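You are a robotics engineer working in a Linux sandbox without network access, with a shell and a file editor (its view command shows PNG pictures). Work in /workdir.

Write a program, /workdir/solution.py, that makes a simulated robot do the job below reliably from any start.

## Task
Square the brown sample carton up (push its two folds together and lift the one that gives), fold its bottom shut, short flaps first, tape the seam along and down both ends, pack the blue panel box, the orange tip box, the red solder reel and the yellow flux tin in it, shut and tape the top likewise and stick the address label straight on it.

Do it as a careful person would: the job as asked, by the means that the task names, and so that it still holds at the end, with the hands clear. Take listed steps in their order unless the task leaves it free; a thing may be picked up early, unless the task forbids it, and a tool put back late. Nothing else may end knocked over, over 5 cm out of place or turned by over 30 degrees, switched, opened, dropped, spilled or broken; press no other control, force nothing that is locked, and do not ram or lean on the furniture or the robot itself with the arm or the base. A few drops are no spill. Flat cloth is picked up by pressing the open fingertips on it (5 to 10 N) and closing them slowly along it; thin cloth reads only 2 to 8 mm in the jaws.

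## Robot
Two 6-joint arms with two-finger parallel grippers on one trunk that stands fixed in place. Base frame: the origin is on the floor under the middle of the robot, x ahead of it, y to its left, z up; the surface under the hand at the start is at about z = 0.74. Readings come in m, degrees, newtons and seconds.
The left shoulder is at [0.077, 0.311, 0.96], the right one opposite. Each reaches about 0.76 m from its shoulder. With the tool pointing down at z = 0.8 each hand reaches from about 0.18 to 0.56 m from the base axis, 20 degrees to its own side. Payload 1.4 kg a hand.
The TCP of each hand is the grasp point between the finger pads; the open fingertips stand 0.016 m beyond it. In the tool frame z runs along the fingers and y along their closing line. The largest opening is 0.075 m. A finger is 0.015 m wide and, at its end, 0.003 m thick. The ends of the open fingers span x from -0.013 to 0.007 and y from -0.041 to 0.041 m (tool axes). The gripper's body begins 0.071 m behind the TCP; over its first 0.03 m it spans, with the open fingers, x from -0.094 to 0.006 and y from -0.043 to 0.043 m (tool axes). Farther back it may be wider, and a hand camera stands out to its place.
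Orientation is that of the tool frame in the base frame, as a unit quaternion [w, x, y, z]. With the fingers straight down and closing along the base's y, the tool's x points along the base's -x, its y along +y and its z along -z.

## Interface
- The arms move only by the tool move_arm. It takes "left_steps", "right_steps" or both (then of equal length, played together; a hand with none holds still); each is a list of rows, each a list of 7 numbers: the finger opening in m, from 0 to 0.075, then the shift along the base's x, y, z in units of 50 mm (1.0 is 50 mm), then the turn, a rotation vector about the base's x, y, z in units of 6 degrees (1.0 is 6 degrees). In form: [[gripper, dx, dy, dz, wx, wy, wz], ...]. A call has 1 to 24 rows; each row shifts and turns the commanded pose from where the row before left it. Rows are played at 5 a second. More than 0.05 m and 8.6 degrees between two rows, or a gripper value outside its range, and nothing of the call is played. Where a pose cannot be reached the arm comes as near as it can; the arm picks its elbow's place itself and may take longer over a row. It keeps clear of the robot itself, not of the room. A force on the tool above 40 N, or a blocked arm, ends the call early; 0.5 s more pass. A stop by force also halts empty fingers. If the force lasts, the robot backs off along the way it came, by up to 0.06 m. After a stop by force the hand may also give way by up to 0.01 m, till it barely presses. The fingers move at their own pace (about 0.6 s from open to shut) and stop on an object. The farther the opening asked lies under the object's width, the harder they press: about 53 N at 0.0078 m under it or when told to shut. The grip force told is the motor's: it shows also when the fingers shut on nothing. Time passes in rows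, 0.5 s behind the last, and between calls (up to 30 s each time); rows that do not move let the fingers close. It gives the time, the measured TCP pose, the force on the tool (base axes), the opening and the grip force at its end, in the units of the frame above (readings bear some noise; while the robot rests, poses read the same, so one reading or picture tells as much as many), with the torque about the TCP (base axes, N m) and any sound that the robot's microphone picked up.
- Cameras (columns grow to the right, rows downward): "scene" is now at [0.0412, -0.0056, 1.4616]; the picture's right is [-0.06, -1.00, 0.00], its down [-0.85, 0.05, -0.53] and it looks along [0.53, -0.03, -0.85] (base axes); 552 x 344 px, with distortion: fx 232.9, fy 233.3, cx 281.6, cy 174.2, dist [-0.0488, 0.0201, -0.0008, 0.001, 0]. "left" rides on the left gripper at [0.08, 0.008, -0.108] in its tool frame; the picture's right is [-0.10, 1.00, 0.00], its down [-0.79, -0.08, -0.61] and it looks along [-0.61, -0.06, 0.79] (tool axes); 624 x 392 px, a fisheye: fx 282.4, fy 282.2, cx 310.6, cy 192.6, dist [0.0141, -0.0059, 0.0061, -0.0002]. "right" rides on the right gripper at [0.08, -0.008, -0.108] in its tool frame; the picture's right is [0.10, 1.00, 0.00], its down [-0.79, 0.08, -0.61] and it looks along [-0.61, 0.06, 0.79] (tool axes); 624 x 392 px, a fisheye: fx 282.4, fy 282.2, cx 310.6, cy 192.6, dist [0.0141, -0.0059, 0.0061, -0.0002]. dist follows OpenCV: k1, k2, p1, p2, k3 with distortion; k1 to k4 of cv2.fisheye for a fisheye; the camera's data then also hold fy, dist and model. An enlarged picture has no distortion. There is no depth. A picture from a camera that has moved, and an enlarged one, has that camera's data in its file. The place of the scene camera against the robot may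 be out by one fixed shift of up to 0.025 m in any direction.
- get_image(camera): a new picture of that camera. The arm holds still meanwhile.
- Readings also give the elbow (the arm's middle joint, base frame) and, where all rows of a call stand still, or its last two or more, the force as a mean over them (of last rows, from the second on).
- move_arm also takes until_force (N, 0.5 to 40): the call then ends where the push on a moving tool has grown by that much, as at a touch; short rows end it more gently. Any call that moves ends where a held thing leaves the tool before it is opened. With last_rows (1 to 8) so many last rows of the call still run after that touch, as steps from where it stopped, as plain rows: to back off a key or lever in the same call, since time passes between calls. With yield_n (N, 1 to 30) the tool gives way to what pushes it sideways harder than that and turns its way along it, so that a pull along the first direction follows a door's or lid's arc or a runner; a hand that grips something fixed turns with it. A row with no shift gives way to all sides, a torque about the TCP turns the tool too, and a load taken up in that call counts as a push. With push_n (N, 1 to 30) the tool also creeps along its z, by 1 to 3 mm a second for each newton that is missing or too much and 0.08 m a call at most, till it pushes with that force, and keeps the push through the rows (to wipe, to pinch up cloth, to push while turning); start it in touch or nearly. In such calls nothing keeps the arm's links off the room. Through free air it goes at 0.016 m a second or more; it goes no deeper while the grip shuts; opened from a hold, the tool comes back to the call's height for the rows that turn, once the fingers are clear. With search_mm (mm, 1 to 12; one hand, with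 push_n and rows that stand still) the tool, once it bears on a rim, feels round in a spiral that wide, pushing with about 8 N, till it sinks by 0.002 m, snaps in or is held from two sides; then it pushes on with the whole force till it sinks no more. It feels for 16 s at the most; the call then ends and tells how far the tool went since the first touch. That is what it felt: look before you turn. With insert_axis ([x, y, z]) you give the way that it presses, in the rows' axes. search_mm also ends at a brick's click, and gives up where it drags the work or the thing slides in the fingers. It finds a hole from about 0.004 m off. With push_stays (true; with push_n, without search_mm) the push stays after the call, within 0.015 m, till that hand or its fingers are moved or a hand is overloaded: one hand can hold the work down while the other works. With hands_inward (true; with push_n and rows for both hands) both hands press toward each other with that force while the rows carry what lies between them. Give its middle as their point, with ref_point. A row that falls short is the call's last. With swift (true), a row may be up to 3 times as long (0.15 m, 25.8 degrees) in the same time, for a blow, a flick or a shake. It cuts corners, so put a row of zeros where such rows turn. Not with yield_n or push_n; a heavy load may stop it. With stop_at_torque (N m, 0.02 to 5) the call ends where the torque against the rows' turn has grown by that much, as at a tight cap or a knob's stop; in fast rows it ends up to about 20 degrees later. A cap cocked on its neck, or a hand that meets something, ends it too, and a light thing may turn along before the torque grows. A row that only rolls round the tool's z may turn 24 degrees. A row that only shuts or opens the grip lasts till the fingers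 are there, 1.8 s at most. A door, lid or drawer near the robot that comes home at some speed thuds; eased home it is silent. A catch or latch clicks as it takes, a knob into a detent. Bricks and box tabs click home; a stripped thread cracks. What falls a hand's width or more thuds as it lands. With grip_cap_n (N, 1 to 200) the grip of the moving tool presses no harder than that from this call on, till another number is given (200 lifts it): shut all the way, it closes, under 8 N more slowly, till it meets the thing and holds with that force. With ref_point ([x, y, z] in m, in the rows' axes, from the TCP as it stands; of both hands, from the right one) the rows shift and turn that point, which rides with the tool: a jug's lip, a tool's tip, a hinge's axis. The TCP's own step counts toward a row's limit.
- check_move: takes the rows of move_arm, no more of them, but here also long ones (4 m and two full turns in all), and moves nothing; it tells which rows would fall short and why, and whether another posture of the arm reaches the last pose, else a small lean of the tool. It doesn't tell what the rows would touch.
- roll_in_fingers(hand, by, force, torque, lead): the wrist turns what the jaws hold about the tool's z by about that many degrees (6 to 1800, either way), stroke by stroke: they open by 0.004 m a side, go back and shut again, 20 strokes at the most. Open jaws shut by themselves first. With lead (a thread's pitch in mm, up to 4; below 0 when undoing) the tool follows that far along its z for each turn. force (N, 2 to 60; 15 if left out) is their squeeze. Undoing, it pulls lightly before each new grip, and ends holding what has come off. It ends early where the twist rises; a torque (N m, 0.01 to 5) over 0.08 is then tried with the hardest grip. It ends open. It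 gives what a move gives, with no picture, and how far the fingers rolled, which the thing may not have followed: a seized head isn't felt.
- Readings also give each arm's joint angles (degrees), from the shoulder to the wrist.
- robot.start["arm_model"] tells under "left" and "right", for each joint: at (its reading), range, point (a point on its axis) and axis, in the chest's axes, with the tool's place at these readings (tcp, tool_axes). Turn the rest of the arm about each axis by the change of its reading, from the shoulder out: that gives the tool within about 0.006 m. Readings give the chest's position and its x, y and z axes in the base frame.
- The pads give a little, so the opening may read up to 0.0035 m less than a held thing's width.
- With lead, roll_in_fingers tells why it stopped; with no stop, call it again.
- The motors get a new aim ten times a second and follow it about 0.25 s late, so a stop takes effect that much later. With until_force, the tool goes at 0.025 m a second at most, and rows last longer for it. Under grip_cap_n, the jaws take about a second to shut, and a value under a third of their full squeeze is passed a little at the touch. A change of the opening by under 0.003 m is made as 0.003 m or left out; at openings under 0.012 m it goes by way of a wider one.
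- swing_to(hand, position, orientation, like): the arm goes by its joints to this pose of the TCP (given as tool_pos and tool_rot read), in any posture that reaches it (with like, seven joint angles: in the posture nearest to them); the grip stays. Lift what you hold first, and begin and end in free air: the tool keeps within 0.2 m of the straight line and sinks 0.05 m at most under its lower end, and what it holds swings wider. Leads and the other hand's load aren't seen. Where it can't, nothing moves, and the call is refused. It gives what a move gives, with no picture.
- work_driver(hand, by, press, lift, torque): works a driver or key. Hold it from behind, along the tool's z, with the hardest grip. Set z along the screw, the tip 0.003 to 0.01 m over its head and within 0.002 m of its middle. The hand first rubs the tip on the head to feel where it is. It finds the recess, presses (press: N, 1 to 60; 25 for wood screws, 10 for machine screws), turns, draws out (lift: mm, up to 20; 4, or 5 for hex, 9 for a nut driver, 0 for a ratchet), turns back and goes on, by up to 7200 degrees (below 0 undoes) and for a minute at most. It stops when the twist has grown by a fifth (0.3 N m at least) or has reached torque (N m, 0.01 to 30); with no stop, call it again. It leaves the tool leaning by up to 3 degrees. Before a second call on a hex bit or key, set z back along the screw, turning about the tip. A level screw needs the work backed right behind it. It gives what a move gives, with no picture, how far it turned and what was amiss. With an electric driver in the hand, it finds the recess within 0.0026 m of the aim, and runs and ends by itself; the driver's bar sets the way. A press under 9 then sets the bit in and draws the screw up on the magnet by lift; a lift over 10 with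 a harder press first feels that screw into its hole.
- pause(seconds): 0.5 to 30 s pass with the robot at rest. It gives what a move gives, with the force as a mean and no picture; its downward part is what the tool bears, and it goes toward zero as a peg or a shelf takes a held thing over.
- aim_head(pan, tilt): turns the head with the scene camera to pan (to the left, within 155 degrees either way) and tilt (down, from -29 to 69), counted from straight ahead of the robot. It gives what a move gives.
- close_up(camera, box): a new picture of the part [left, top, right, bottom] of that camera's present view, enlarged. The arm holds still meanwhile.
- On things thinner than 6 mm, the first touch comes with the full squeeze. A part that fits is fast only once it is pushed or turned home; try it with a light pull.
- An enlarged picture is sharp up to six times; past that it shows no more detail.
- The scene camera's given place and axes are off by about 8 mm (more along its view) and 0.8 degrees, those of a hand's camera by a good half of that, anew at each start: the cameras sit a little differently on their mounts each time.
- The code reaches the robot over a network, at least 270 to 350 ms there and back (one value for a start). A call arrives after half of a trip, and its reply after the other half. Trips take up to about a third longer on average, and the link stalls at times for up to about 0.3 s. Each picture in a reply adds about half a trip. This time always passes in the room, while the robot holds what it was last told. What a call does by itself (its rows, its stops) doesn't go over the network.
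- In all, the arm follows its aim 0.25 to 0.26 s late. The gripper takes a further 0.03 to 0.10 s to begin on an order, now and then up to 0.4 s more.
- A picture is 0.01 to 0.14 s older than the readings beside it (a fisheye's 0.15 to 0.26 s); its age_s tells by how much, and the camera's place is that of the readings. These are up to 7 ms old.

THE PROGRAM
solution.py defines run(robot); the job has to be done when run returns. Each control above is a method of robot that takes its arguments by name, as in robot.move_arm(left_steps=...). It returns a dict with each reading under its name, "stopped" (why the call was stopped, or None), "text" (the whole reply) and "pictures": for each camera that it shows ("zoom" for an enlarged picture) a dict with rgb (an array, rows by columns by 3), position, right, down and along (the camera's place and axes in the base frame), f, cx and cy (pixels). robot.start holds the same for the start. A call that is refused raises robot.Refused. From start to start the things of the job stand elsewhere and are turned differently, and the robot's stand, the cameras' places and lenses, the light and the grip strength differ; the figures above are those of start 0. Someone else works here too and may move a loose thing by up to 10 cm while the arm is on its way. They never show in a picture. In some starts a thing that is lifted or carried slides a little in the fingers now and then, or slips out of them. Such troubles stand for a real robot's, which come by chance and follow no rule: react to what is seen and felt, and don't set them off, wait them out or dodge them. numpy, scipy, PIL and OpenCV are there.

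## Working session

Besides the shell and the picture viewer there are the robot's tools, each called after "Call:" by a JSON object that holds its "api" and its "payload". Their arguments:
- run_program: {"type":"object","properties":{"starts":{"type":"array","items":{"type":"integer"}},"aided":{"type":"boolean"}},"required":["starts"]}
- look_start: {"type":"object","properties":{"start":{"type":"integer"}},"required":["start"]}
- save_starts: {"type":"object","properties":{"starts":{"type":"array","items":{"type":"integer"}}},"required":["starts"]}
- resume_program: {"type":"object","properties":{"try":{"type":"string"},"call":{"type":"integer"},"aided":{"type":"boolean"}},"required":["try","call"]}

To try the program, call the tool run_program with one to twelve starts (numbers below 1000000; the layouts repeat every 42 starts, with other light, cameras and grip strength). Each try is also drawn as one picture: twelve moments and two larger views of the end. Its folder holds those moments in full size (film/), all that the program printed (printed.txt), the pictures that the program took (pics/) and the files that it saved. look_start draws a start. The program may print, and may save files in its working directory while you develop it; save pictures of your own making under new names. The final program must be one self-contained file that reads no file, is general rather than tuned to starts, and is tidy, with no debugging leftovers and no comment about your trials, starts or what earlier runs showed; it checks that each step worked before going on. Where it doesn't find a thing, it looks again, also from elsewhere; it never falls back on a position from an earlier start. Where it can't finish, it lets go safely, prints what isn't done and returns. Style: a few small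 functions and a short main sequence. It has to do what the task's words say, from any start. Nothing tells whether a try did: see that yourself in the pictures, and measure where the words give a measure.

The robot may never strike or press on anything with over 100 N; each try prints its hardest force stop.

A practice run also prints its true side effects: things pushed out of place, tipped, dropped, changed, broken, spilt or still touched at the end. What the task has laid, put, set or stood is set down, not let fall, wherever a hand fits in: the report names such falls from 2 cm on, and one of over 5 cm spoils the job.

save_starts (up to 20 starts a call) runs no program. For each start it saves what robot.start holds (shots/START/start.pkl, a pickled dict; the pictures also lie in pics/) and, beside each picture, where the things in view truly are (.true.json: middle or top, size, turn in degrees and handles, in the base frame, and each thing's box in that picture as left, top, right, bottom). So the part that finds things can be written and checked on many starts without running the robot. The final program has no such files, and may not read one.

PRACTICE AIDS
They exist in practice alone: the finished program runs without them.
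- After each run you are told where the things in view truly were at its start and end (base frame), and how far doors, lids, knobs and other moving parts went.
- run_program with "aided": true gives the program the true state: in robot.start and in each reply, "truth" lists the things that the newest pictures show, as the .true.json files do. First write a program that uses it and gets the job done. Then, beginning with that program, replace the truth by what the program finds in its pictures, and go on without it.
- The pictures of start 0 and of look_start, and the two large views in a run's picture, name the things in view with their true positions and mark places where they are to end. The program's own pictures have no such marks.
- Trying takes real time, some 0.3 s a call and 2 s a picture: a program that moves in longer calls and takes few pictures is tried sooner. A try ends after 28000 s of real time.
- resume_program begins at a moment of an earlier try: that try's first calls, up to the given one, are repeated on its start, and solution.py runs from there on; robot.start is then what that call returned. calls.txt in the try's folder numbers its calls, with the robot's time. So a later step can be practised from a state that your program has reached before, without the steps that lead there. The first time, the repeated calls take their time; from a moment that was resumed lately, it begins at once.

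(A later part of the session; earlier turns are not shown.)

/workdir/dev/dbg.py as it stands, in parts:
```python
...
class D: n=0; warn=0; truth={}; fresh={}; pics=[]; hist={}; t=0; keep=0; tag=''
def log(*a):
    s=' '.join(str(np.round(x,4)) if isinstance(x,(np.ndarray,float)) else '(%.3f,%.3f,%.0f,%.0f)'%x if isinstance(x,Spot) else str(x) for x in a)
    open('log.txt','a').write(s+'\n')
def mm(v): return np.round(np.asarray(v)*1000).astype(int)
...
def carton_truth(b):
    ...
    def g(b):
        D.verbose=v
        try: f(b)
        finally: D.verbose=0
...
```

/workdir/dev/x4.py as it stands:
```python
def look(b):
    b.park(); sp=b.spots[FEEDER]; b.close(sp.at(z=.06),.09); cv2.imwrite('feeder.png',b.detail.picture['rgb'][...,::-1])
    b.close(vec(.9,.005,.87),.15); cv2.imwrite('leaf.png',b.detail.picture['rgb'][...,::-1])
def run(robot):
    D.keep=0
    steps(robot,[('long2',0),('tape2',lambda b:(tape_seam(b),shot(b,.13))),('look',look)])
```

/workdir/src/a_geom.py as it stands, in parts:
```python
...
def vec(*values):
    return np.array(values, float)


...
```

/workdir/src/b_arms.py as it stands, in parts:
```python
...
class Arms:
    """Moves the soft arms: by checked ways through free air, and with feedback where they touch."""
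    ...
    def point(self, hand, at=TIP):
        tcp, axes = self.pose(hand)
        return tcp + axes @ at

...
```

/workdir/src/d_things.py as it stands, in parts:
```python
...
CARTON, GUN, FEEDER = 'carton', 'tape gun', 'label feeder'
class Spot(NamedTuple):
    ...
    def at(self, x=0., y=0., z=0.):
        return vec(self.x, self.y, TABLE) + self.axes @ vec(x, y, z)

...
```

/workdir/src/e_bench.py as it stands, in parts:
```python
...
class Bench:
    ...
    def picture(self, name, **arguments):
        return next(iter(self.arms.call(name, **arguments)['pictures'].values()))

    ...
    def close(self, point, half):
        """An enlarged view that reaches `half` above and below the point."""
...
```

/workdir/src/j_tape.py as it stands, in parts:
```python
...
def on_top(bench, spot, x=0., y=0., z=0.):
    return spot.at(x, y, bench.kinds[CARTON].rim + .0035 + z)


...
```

View /workdir/view/t.png

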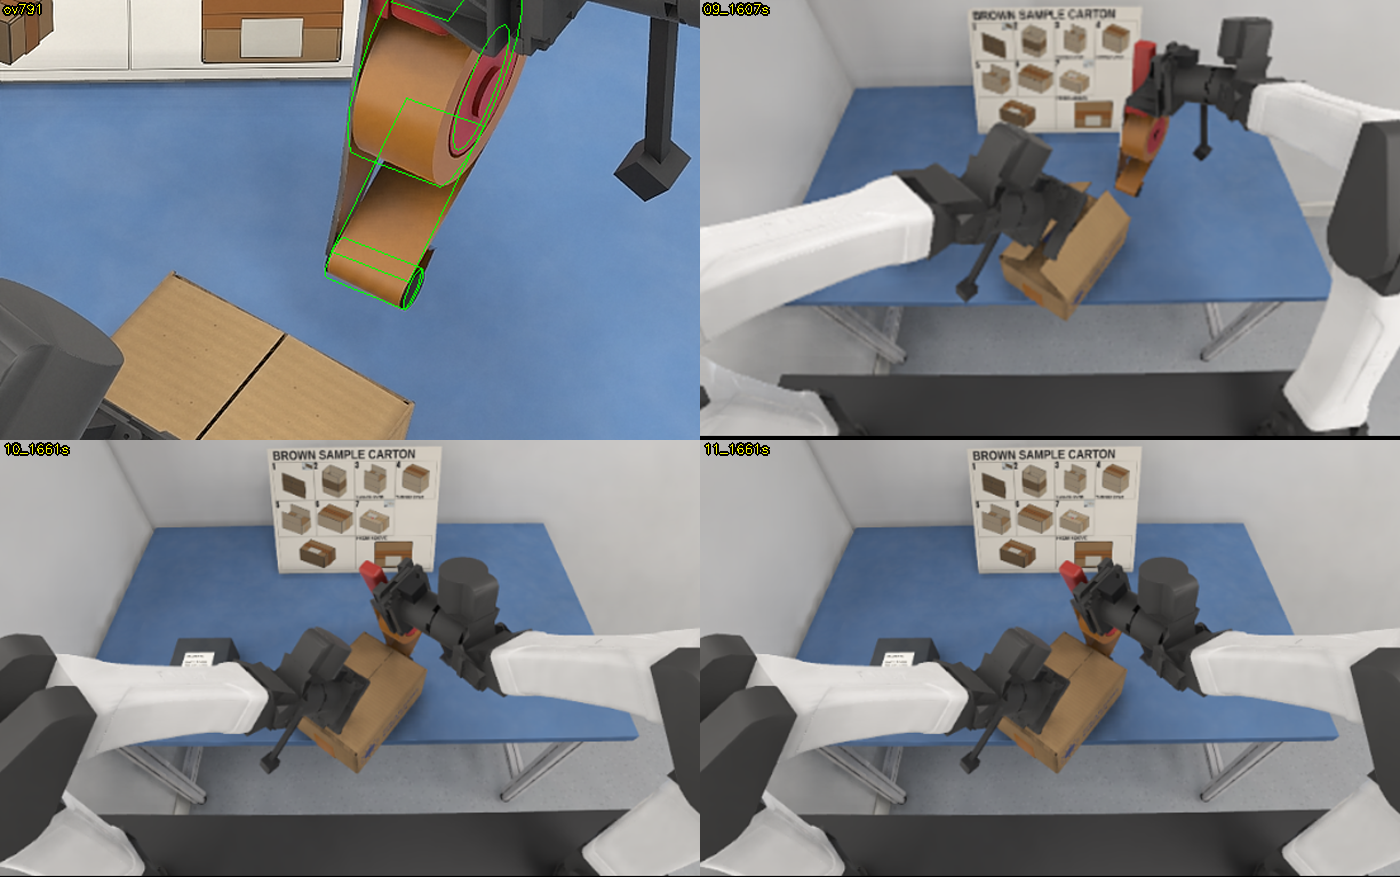

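```bash
cd /workdir; cat >> dev/dbg.py <<'E'
_g2=Arms.glide
def g2(a,*S,**k):
    n=len(a.sounds); r=_g2(a,*S,**k)
    if D.roll and 'right' in S[-1]:
        aim=S[-1]['right']; sp=D.b.spots[CARTON]; o=on_top(D.b,sp); A=sp.axes; x=[]
        if D.roll>1:
            D.b.close(sp.at(.1,0,D.b.kinds[CARTON].rim),.09); cv2.imwrite('r%d.png'%D.n,D.b.detail.picture['rgb'][...,::-1]); c=carton_truth(D.b); g=D.fresh.get('red tape gun')
            x=['C',mm((c.at()-sp.at())@A)[:2] if c else '','G',mm((vec(*g['centre'])-o)@A) if g else '']
        log('#%d'%D.n,'aim',mm((aim.point-o)@A),'at',mm((a.point('right',aim.at)-o)@A),'F',np.round(vec(*a.reading['right_ft_force'])@A).astype(int),a.sounds[n:].replace('heard: ',''),*x)
    return r
Arms.glide=g2; D.roll=0; D.rollv=0
_rt=roll_tape
def roll_tape(b,s):
    D.roll=D.rollv
    try: return _rt(b,s)
    finally: D.roll=0
E
sed -i 's/D.keep=0/D.keep=0; D.rollv=2/' dev/x4.py; dev/res "093_start1:long2" dev/x4.py
```

```text
runs/093_start1 long2 call 737
17:35:57
```

Call:
{"api": "resume_program", "payload": {"try": "093_start1", "call": 737, "aided": true}}

```text
start 1: the program ran to its end; ended at 1679 s after 103 calls; force stops 0; side effects: so carton back top is still touched; so carton front top is still touched; so gun is still touched; picture: runs/095_start1/film.png
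truly, at the start (base frame, m): blue panel box middle [0.692, 0.183, 0.759], turned -10.0 degrees; brown sample carton inside top [0.463, 0.144, 0.818], turned -92.0 degrees; orange tip box middle [0.599, -0.431, 0.752], turned -138.0 degrees; red solder reel middle [0.619, 0.311, 0.756], turned 157.0 degrees; yellow flux tin middle [0.443, -0.392, 0.755], turned 170.0 degrees; address label middle [0.448, 0.335, 0.815], turned -90.0 degrees; brown sample carton back bottom flap middle [0.414, -0.005, 0.751], turned to 0.0 degrees (shut 90.0, open 0.0); brown sample carton back wall middle [0.501, -0.007, 0.751], turned to 178.0 degrees (shut 90.0, open 0.0); brown sample carton front bottom flap middle [0.419, 0.145, 0.742], turned to 0.0 degrees (shut 90.0, open 0.0); brown sample carton left bottom flap middle [0.424, 0.18, 0.748], turned to 0.0 degrees (shut 90.0, open 0.0); label feeder middle [0.481, 0.335, 0.777], turned -90.0 degrees; brown sample carton back top flap middle [0.587, -0.01, 0.751], turned to 0.0 degrees (shut 90.0, open 0.0); red tape gun middle [0.519, -0.256, 0.769], turned 10.0 degrees; brown sample carton left wall middle [0.506, 0.178, 0.748], turned to 2.0 degrees (shut 90.0, open 0.0); brown sample carton front top flap middle [0.592, 0.14, 0.742], turned to 0.0 degrees (shut 90.0, open 0.0)
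truly, at the end (base frame, m): brown sample carton middle [0.348, -0.067, 0.79], turned 141.0 degrees; address label middle [0.448, 0.335, 0.815], turned -90.0 degrees; brown sample carton right top flap middle [0.34, 0.04, 0.834], turned to 90.0 degrees (shut 90.0, open 0.0); brown sample carton right wall middle [0.311, 0.064, 0.79], turned to 89.6 degrees (shut 90.0, open 0.0); red tape gun middle [0.496, -0.079, 0.953], turned -55.0 degrees; brown sample carton front top flap middle [0.372, -0.037, 0.838], turned to 90.3 degrees (shut 90.0, open 0.0); brown sample carton back top flap middle [0.421, 0.023, 0.839], turned to 90.3 degrees (shut 90.0, open 0.0); brown sample carton back wall middle [0.445, 0.052, 0.791], turned to 90.4 degrees (shut 90.0, open 0.0); brown sample carton left top flap middle [0.453, -0.054, 0.835], turned to 90.0 degrees (shut 90.0, open 0.0); brown sample carton left bottom flap middle [0.454, -0.054, 0.747], turned to 89.8 degrees (shut 90.0, open 0.0); brown sample carton left wall middle [0.483, -0.078, 0.791], turned to 89.6 degrees (shut 90.0, open 0.0); label feeder middle [0.481, 0.335, 0.777], turned -90.0 degrees
truly, parts that move: brown sample carton back bottom flap turns from 90 (shut) to 0 (open) degrees: 0 at the start, 0 to 90 on the way, 90 at the end; brown sample carton back wall turns from 90 (shut) to 0 (open) degrees: 178 at the start, 90.3 to 178 on the way, 90.4 at the end; brown sample carton front bottom flap turns from 90 (shut) to 0 (open) degrees: 0 at the start, 0 to 90 on the way, 90 at the end; brown sample carton left bottom flap turns from 90 (shut) to 0 (open) degrees: 0 at the start, 0 to 89.8 on the way, 89.8 at the end; brown sample carton back top flap turns from 90 (shut) to 0 (open) degrees: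 0 at the start, 0 to 90.3 on the way, 90.3 at the end; brown sample carton left wall turns from 90 (shut) to 0 (open) degrees: 2 at the start, 2 to 89.7 on the way, 89.6 at the end; brown sample carton front top flap turns from 90 (shut) to 0 (open) degrees: 0 at the start, 0 to 90.3 on the way, 90.3 at the end; brown sample carton left top flap turns from 90 (shut) to 0 (open) degrees: 87.4 at the start, 87.4 to 90 on the way, 90 at the end
```

```bash
cd /workdir; dev/lg 095 - 100 | grep -v find | head -34
```

```text
runs/095_start1
#789 aim [175 0 -15] at [167 -8 -15] F [-3 -3 -4] C [1 1] G [232 -4 116]
#791 aim [175 0 -15] at [173 -1 -13] F [2 0 -4] C [1 1] G [233 1 121]
#793 aim [175 0 -15] at [174 0 -12] F [0 -1 -5] C [1 1] G [233 2 122]
#795 aim [175 0 -15] at [174 -1 -15] F [-3 -1 -5] C [1 1] G [233 2 119]
 roller [0 12] -6.5
#798 aim [143 10 -55] at [143 9 -52] F [0 0 -3] C [1 1] G [201 12 83]
#800 aim [119 10 -55] at [99 4 -61] F [9 4 -5] rip C [-4 2] G [171 9 70]
#802 aim [99 10 -55] at [97 10 -56] F [8 1 -5] C [-5 2] G [159 7 81]
#804 aim [97 10 -45] at [97 9 -49] F [4 0 -6] rip C [-5 2] G [159 10 87]
 ! 805 move_arm ['heard: snap, rip']
#806 aim [97 10 -35] at [97 11 -36] F [5 0 -4] snap, rip C [-5 2] G [160 12 99]
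#808 aim [97 10 -25] at [97 11 -23] F [5 0 -7] rip C [-5 2] G [161 11 111]
#810 aim [97 10 -15] at [97 10 -15] F [5 0 -5] C [-5 2] G [161 11 119]
#812 aim [97 10 -8] at [97 10 -9] F [6 0 -6] rip C [-5 2] G [161 11 125]
#814 aim [97 10 -8] at [101 10 -6] F [0 -2 -5] C [-5 2] G [161 9 129]
#816 aim [103 10 22] at [107 13 24] F [4 5 -4] C [-5 2] G [165 14 156]
#818 aim [103 10 22] at [106 11 24] F [2 1 -5] C [-5 2] G [164 13 157]
#820 aim [103 10 22] at [103 10 23] F [1 1 -4] C [-5 2] G [163 12 157]
#822 aim [85 10 22] at [85 8 20] F [1 1 -4] C [-5 2] G [144 10 153]
#824 aim [85 10 12] at [101 -7 -14] F [2 1 -2] C [-5 2] G [158 -1 123]
#826 aim [85 10 -14] at [100 1 -31] F [3 1 -2] C [-5 2] G [158 4 105]
#828 aim [66 10 -31] at [98 7 -39] F [7 2 -4] rip C [-5 2] G [153 4 98]
#830 aim [47 10 -39] at [92 11 -41] F [8 0 -3] C [-9 2] G [143 4 98]
#832 aim [29 10 -41] at [80 12 -41] F [10 2 -4] C [-12 1] G [130 4 100]
#834 aim [10 10 -41] at [68 11 -39] F [10 0 -4] C [-16 0] G [120 2 103]
#836 aim [-9 10 -39] at [55 9 -37] F [14 3 -3] rip C [-21 -1] G [107 0 106]
#838 aim [-28 10 -37] at [47 5 -35] F [20 3 -6] C [-24 -4] G [99 -5 109]
 ! 839 move_arm ['right hand out of reach: row 2 (row 2: the arm would meet the other arm; short by 0.011 m and 0.0 degrees)']
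#840 aim [-47 10 -35] at [45 3 -35] F [18 1 -5] C [-26 -5] G [97 -7 109]
da>
 lay_strip(bench)
 try: return _rt(b,s)
 roll(x, .0125, -6 * Z)
```

```bash
cd /workdir && wc -l src/*.py dev/*.py && cat src/j_tape.py && cat dev/x4.py && cat dev/res dev/lg
```

```text
   282 src/a_geom.py
   203 src/b_arms.py
   157 src/c_see.py
   136 src/d_things.py
   184 src/e_bench.py
   173 src/f_square.py
   123 src/g_carry.py
    78 src/h_flaps.py
    82 src/i_gun.py
   108 src/j_tape.py
   160 src/k_pack.py
     1 dev/_state.py
    42 dev/base.py
     9 dev/c1.py
    11 dev/cls.py
    15 dev/col.py
   189 dev/dbg.py
    20 dev/e1.py
    11 dev/e10.py
    15 dev/e11.py
    22 dev/e12.py
    14 dev/e13.py
    15 dev/e14.py
     8 dev/e15.py
    12 dev/e16.py
    18 dev/e17.py
    10 dev/e18.py
    16 dev/e19.py
     9 dev/e2.py
    35 dev/e20.py
    17 dev/e21.py
     7 dev/e22.py
    10 dev/e23.py
     7 dev/e24.py
    18 dev/e25.py
    20 dev/e26.py
    11 dev/e27.py
    25 dev/e3.py
    18 dev/e4.py
    26 dev/e5.py
    16 dev/e6.py
    21 dev/e7.py
    16 dev/e8.py
    20 dev/e9.py
     8 dev/ed.py
    26 dev/fake.py
    19 dev/k1.py
     8 dev/k2.py
    30 dev/lay.py
    12 dev/lib.py
     8 dev/names.py
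    27 dev/offline.py
    61 dev/old_h_flaps.py
    16 dev/ortho.py
    21 dev/ov.py
   300 dev/rig.py
    33 dev/s1.py
    27 dev/s2.py
    31 dev/s3.py
    30 dev/s4.py
     2 dev/scene0.py
    14 dev/t1.py
    20 dev/t2.py
    40 dev/t3.py
    15 dev/t4.py
    12 dev/tile.py
    19 dev/x1.py
     7 dev/x2.py
     3 dev/x3.py
     6 dev/x4.py
    11 dev/x5.py
  3196 total


# ---------------------------------------------------------------- taping

def on_top(bench, spot, x=0., y=0., z=0.):
    return spot.at(x, y, bench.kinds[CARTON].rim + .0035 + z)


def holding_shut(bench, spot):
    """The left fingers, astride the seam toward its left end, close both long flaps and hold them down."""
    def way(hand, tilt):
        def aim(angle):
            width = min(.075, 2 * (.0765 - .056 * sin(angle) + .003 * cos(angle)))
            return Aim(on_top(bench, spot, -.075, 0, .056 * cos(angle)), leaning(-spot.axes[:, 0], tilt), width, TIP + .006 * X)
        return [aim(45).moved(.06 * Z), aim(45).moved(.01 * Z),
                *(aim(angle).pressing(NONE, -5 * Z) for angle in (55, 65, 75, 85)), aim(90).pressing(-12 * Z)]
    return either(way, bench.obstacles(CARTON), (42, 34, 26), hands=['left'])[0]


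def rolling(bench, spot, x, z, push=NONE):
    """The gun upright, its roller at this place over the seam."""
    axes = spot.axes @ np.column_stack([-Z, X, -Y])
    return TO_TAPE.aim(on_top(bench, spot, x, 0, z), axes, ROLLER).pressing(spot.axes @ push, GUN_WEIGHT)


def roller_error(bench):
    """The level shift from where the scene camera sees the held gun's roller to where the arm reads it."""
    arms = bench.arms
    roller, axes = arms.point('right', arms.aim['right'].at), arms.pose('right')[1] @ TO_TAPE.axes.T
    view, parts = bench.close(roller + .04 * Z, .12), Gun().looks(Spot(0, 0, 0))

    def looks(values):
        turned = rot(roller - view.origin, values[2]) @ axes
        return [(colours, [roller - vec(*values[:2], 0) + (solid - TABLE * Z - ROLLER) @ turned.T for solid in solids])
                for colours, solids in parts]

    guesses = list(product(np.linspace(-.03, .03, 5), np.linspace(-.03, .03, 5), [0]))
    values = view.fit(looks, guesses, np.array([(.002, 0, 0), (0, .002, 0), (0, 0, 1), (0, .002, 1), (0, .002, -1)]))
    return vec(*values[:2], 0)


def roll_tape(bench, spot):
    """Rolls tape up the right end wall and along the seam to past its middle, and parts it."""
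    arms, error = bench.arms, np.zeros(3)

    def roll(x, z, push=NONE):
        aim = rolling(bench, spot, x, z, push).moved(error)
        if not arms.follow({'right': aim}, within=.003, limit=9, tries=1 if push.any() else 4):
            raise Trouble('the tape gun was stopped')
        if push.any():                                  # where the roller comes to rest, there is the card
            error[:] += unit(aim.push) * ((arms.point('right', aim.at) - aim.point) @ unit(aim.push))

    roll(.175, -.015)
    error += roller_error(bench)
    for press in (6, 8, 9):
        roll(.15, -.055)
        arms.sounds = ''
        for z in (-.055, -.055, -.045, -.035, -.025, -.015, -.008):
            roll(.126, z, -press * X)
        roll(.126, -.008, -X)
        if 'rip' in arms.sounds:
            break
    else:
        raise Trouble('the tape does not stick')
    roll(.128, .022)
    roll(.11, .022)
    for x in (.11, *np.linspace(.11, -.022, 8)):
        roll(x, .0125, -6 * Z)
    for z in (.06, .14):
        roll(-.015, z)


def lay_strip(bench):
    arms = bench.arms
    bring(bench, -40)
    bench.park('left')
    rest = take_gun(bench, TO_TAPE)
    bench.approach(CARTON, lambda spot: [{'right': rolling(bench, spot, .18, .03)}])
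    arms.follow(*bench.approach(CARTON, lambda spot: holding_shut(bench, spot)), limit=12, tries=2)
    bench.spots[CARTON] = bench.spots[CARTON]._replace(bend=90)
    roll_tape(bench, bench.find(CARTON))
    arms.withdraw('left')
    put_gun(bench, TO_TAPE, rest)
    bench.park()
    bench.find(CARTON)


def taped(bench):
    """Whether the seam differs in hue from the card beside it, all along its +x half."""
    spot = bench.spots[CARTON]
    view = bench.close_on(CARTON, spot)
    for x in np.linspace(0, .1, 6):
        card, *tape = (view.hue_at([on_top(bench, spot, x, y) for y in places]) for places in ((-.05, .05), [-.011], [.011]))
        if min(norm(hue - card) for hue in tape) < .1:
            return False
    return spot.bend > 75


def tape_seam(bench):
    """Two strips, each from an end wall to past the middle."""
    for turn in (0, -180):
        bench.spots[CARTON] = bench.spots[CARTON].shifted(turn=turn)
        for _ in range(3):
            lay_strip(bench)
            if taped(bench):
                break
        else:
            raise Trouble('the seam is not taped')
def look(b):
    b.park(); sp=b.spots[FEEDER]; b.close(sp.at(z=.06),.09); cv2.imwrite('feeder.png',b.detail.picture['rgb'][...,::-1])
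    b.close(vec(.9,.005,.87),.15); cv2.imwrite('leaf.png',b.detail.picture['rgb'][...,::-1])
def run(robot):
    D.keep=0; D.rollv=2
    steps(robot,[('long2',0),('tape2',lambda b:(tape_seam(b),shot(b,.13))),('look',look)])
#!/bin/bash
# res "<run prefix>:<mark> ..." <runner files...>: solution.py that goes on from any of these marks
cd /workdir; P=$1; shift
python3 - $P <<'PY'
import sys,pickle,base64,glob
o=[]
for a in sys.argv[1:]:
    r,m=a.split(':'); R=sorted(glob.glob('runs/'+r+'*'))[0]
    n,blob,*t=pickle.load(open(R+'/state.pkl','rb'))[m]
    o.append((m,base64.b64encode(blob).decode())); print(R,m,'call',n)
open('dev/_state.py','w').write('RESUME=%r\n'%(o,))
PY
dev/mk dev/dbg.py dev/_state.py "$@"
#!/bin/bash
# lg <run prefix> <from mark or -> [lines]: the log from that mark on
cd /workdir; for d in runs/$1*; do echo $d; if [ "${2:--}" = - ]; then cat $d/log.txt; else sed -n "/== $2 /,\$p" $d/log.txt; fi | grep -v -E '^ +(File|D.tag|~|raise|steps|Traceback)|^Traceback|^$' | sed -E 's/ [a-z]{2,3}f=-?[01]\b//g; s/ +/ /g; s/\[ /[/g; s/ w 0.0( |$)/ /g; s/; the commanded pose is now the measured one//; s/ bw=[0-9]+//; s/ rw=[0-9]+//' | cut -c1-170 | head -${3:-60}; done
```

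```bash
cd /workdir && cat src/b_arms.py
```

```text
# ---------------------------------------------------------------- moving the arms

MOST_LEAD = vec(7, 7, 7, 25, 25, 12)
MOST_LAG = .105                                         # farther behind its command, an arm counts as blocked


class Arms:
    """Moves the soft arms: by checked ways through free air, and with feedback where they touch."""

    def __init__(self, robot):
        self.robot = robot
        self.reading = robot.start
        self.sent = {hand: (*self.pose(hand), min(.075, self.width(hand))) for hand in SIDE}
        self.lead = {hand: np.zeros(6) for hand in SIDE}       # how far the joints' commands run ahead
        self.aim = {}
        self.load = {}                                         # balls of what a hand holds
        self.unsure = set()                                    # hands whose commanded pose a stop has changed
        self.sounds = ''
        self.random = np.random.default_rng(0)

    def call(self, name, **arguments):
        reply = getattr(self.robot, name)(**arguments)
        if 't' in reply:
            self.reading = reply
            self.sounds += ''.join(line for line in reply['text'].split('\n') if line.startswith('heard'))
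        return reply

    def pose(self, hand):
        return vec(*self.reading[hand + '_tool_pos']), from_quaternion(self.reading[hand + '_tool_rot'])

    def point(self, hand, at=TIP):
        tcp, axes = self.pose(hand)
        return tcp + axes @ at

    def width(self, hand):
        return self.reading[hand + '_gripper_width']

    def play(self, paths, step, **options):
        """Runs each hand through its list of (tcp, axes, opening); False if that was cut short."""
        rows, poses = {hand: [] for hand in paths}, {hand: [] for hand in paths}
        last = {hand: self.sent[hand] for hand in paths}
        for stage in zip(*paths.values()):
            stage = dict(zip(paths, stage))
            moves = {hand: (to[0] - last[hand][0], rotvec(to[1] @ last[hand][1].T)) for hand, to in stage.items()}
            count = max(max(norm(shift), norm(turn) * .3) for shift, turn in moves.values()) // step + 1
            for hand, (shift, turn) in moves.items():
                tcp, axes, grip = last[hand]
                for part in np.arange(1, count + 1) / count:
                    opening = float(np.clip(grip + part * (stage[hand][2] - grip), 0, .075))
                    rows[hand].append([opening, *map(float, np.r_[shift / .05, np.degrees(turn) / 6] / count)])
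                    poses[hand].append((tcp + part * shift, cv2.Rodrigues(part * turn)[0] @ axes, opening))
            last = stage
        for first in range(0, len(rows[hand]), 24):
            reply = self.call('move_arm', **{h + '_steps': rows[h][first:first + 24] for h in paths}, **options)
            stopped = reply['stopped'] or 'out of reach' in reply['text']
            for hand in paths:
                end = poses[hand][:first + 24][-1]
                self.sent[hand] = (*self.pose(hand), end[2]) if stopped else end
            if stopped:
                self.unsure |= set(paths)
                return False
        return True

    def command(self, hand, aim):
        """The pose to ask for so that the hand comes to its aim and presses there."""
        q = joints(hand, aim)
        jac = jacobian(hand, q, aim.at)[:3]
        strain = jac.T @ (aim.push + aim.drag) / STIFFNESS
        strain = np.degrees(strain) / max(1, norm(jac @ strain) / MOST_LAG)
        return (*forward(hand, np.clip(q + self.lead[hand] + strain, LOW + .5, HIGH - .5))[:2], aim.grip)

    def glide(self, *stages, step=.015, **options):
        """Straight from one stage ({hand: aim}) to the next, without feedback."""
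        self.aim.update(stages[-1])
        return self.play({hand: [self.command(hand, stage[hand]) for stage in stages] for hand in stages[0]},
                         step, **options)

    def correct(self, hand, aim, limit):
        """Adds to the lead what the hand lags behind its aim, except along its push. Returns that lag."""
        tcp, axes = self.pose(hand)
        lag = shift = aim.point - tcp - axes @ aim.at
        jac = jacobian(hand, joints(hand, aim), aim.at)
        if aim.push.any():
            along = unit(aim.push)
            spring = along @ np.linalg.inv(jac[:3] / STIFFNESS @ jac[:3].T)
            shift = lag - along * (spring @ lag) / (spring @ along)
            lag = lag - along * (lag @ along)
        lead = self.lead[hand] + .8 * np.degrees(np.linalg.solve(jac, np.r_[shift, rotvec(aim.axes @ axes.T)]))
        force = np.linalg.lstsq(jac[:3].T / FRICTION[:, None], STIFFNESS * np.radians(lead) / FRICTION, rcond=None)[0]
        self.lead[hand] = lead / max(1, norm(force) / limit, *np.abs(lead) / MOST_LEAD)
        return norm(lag)

    def follow(self, *stages, within=.004, limit=14, tries=3, step=.012, most=1.):
        """From stage to stage with feedback, straining by `limit` newtons at most.

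        False as soon as a hand is stopped, or stays farther than `most` from its aim.
        """
        for stage in stages:
            for _ in range(tries):
                if not self.glide(stage, step=step):
                    return False
                lag = max(self.correct(hand, aim, limit) for hand, aim in stage.items())
                if lag < within:
                    break
            if lag > most:
                return False
        return True

    def grip(self, hand, width, **options):
        self.aim[hand] = self.aim[hand].opened(width)
        self.play({hand: [(*self.sent[hand][:2], width)]}, 1, **options)

    def let_go(self, hand, width, back=.06):
        """Eases off where the hand is, opens it, and draws it back along its fingers."""
        tcp, axes = self.pose(hand)
        self.lead[hand] = np.zeros(6)
        self.glide({hand: Aim(tcp, axes, self.aim[hand].grip, NONE)})
        self.grip(hand, width)
        self.glide({hand: self.aim[hand].moved(-back * axes[:, 2])})

    def withdraw(self, *hands, back=.09):
        """Eases off and draws the hands back along their fingers, all at once."""
        here = {hand: Aim(*self.pose(hand), self.aim[hand].grip, NONE) for hand in hands}
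        self.lead.update({hand: np.zeros(6) for hand in hands})
        self.glide(here, {hand: aim.moved(-back * aim.axes[:, 2]) for hand, aim in here.items()})

    def stroke(self, *stages, step=.008):
        """Glides through the stages, and draws back if that is cut short."""
        done = self.glide(*stages, step=step)
        if not done:
            self.withdraw(*stages[0])
        return done

    def wait(self, seconds):
        self.call('pause', seconds=seconds)

    def tool_balls(self, hand, width):
        return np.vstack([hand_balls(width), *([self.load[hand]] if hand in self.load else [])])

    def apart(self, hand, q, width):
        """The gap to the other arm, at each of the joint angles q."""
        other = OTHER[hand]
        balls = arm_balls(hand, q, self.tool_balls(hand, width))[..., None, :]
        still = arm_balls(other, inverse(other, *self.pose(other)), self.tool_balls(other, self.width(other)))
        return (np.linalg.norm(balls[..., :3] - still[:, :3], axis=-1) - balls[..., 3] - still[:, 3]).min((-1, -2))

    def clearance(self, hand, q, width, obstacles):
        """The least gap to the obstacles, the trunk and the other arm, at each of the joint angles q."""
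        balls = arm_balls(hand, q, self.tool_balls(hand, width))
        return np.min([self.apart(hand, q, width), *(box.gap(balls).min(-1) for box in obstacles + TRUNK)], 0)

    def plan(self, hand, aim, obstacles):
        """A short way in joint angles that keeps off everything, or None."""
        start, goal = inverse(hand, *self.pose(hand)), joints(hand, aim)
        width = max(aim.grip, self.width(hand))
        ends = self.clearance(hand, np.array([start, goal]), width, obstacles) - .004

        def route(vias):
            nodes = [start, *vias, goal]
            return np.vstack([np.linspace(a, b, int(np.abs((b - a) * vec(1, 1, 1, .6, .6, .4)).max() / 2.5) + 2)[1:]
                              for a, b in zip(nodes, nodes[1:])])

        def free(way, margin):
            run = np.linalg.norm(np.diff(forward(hand, way)[0], axis=0, prepend=self.pose(hand)[0][None]), axis=1).cumsum()
            need = np.minimum(margin, np.minimum(ends[0] + run / 6, ends[1] + (run[-1] - run) / 6))
            return all((self.clearance(hand, way[part], width, obstacles) > need[part]).all()
                       for part in (slice(2, None, 5), slice(None)))

        if free(route([]), .035):
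            return route([])
        for margin, spread in ((.035, 12), (.03, 25), (.015, 15), (.015, 40)):
            tries = [np.clip(start + np.outer(np.sort(self.random.random(count)), goal - start)
                             + self.random.normal(0, spread, (count, 6)) - vec(0, spread / 2, 0, 0, 0, 0),
                             LOW + 5, HIGH - 5) for count in (1, 2) * 100]
            for way in sorted(map(route, tries), key=len):
                if free(way, margin):
                    return way
        return None

    def travel(self, hand, aim, obstacles):
        """Takes one hand through free air to its aim."""
        for _ in range(3):
            way = self.plan(hand, aim, obstacles)
            if way is None:
                raise Trouble('no free way for the %s arm' % hand)
            self.lead[hand], self.aim[hand] = np.zeros(6), aim
            tcps, axes, _ = forward(hand, np.clip(way[::-2][::-1], LOW + .5, HIGH - .5))
            if self.play({hand: [(*pose, aim.grip) for pose in zip(tcps, axes)]}, .04):
                return self.settle(hand)
        raise Trouble('the %s arm was stopped on its way' % hand)

    def settle(self, hand):
        """After a stop, tells the robot afresh which pose is commanded."""
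        if hand in self.unsure:
            tcp, axes, _ = self.sent[hand]
            try:
                self.call('swing_to', hand=hand, position=list(map(float, tcp)), orientation=to_quaternion(axes),
                          like=self.reading[hand + '_joint angles'])
                self.unsure.discard(hand)
            except self.robot.Refused:
                pass
```

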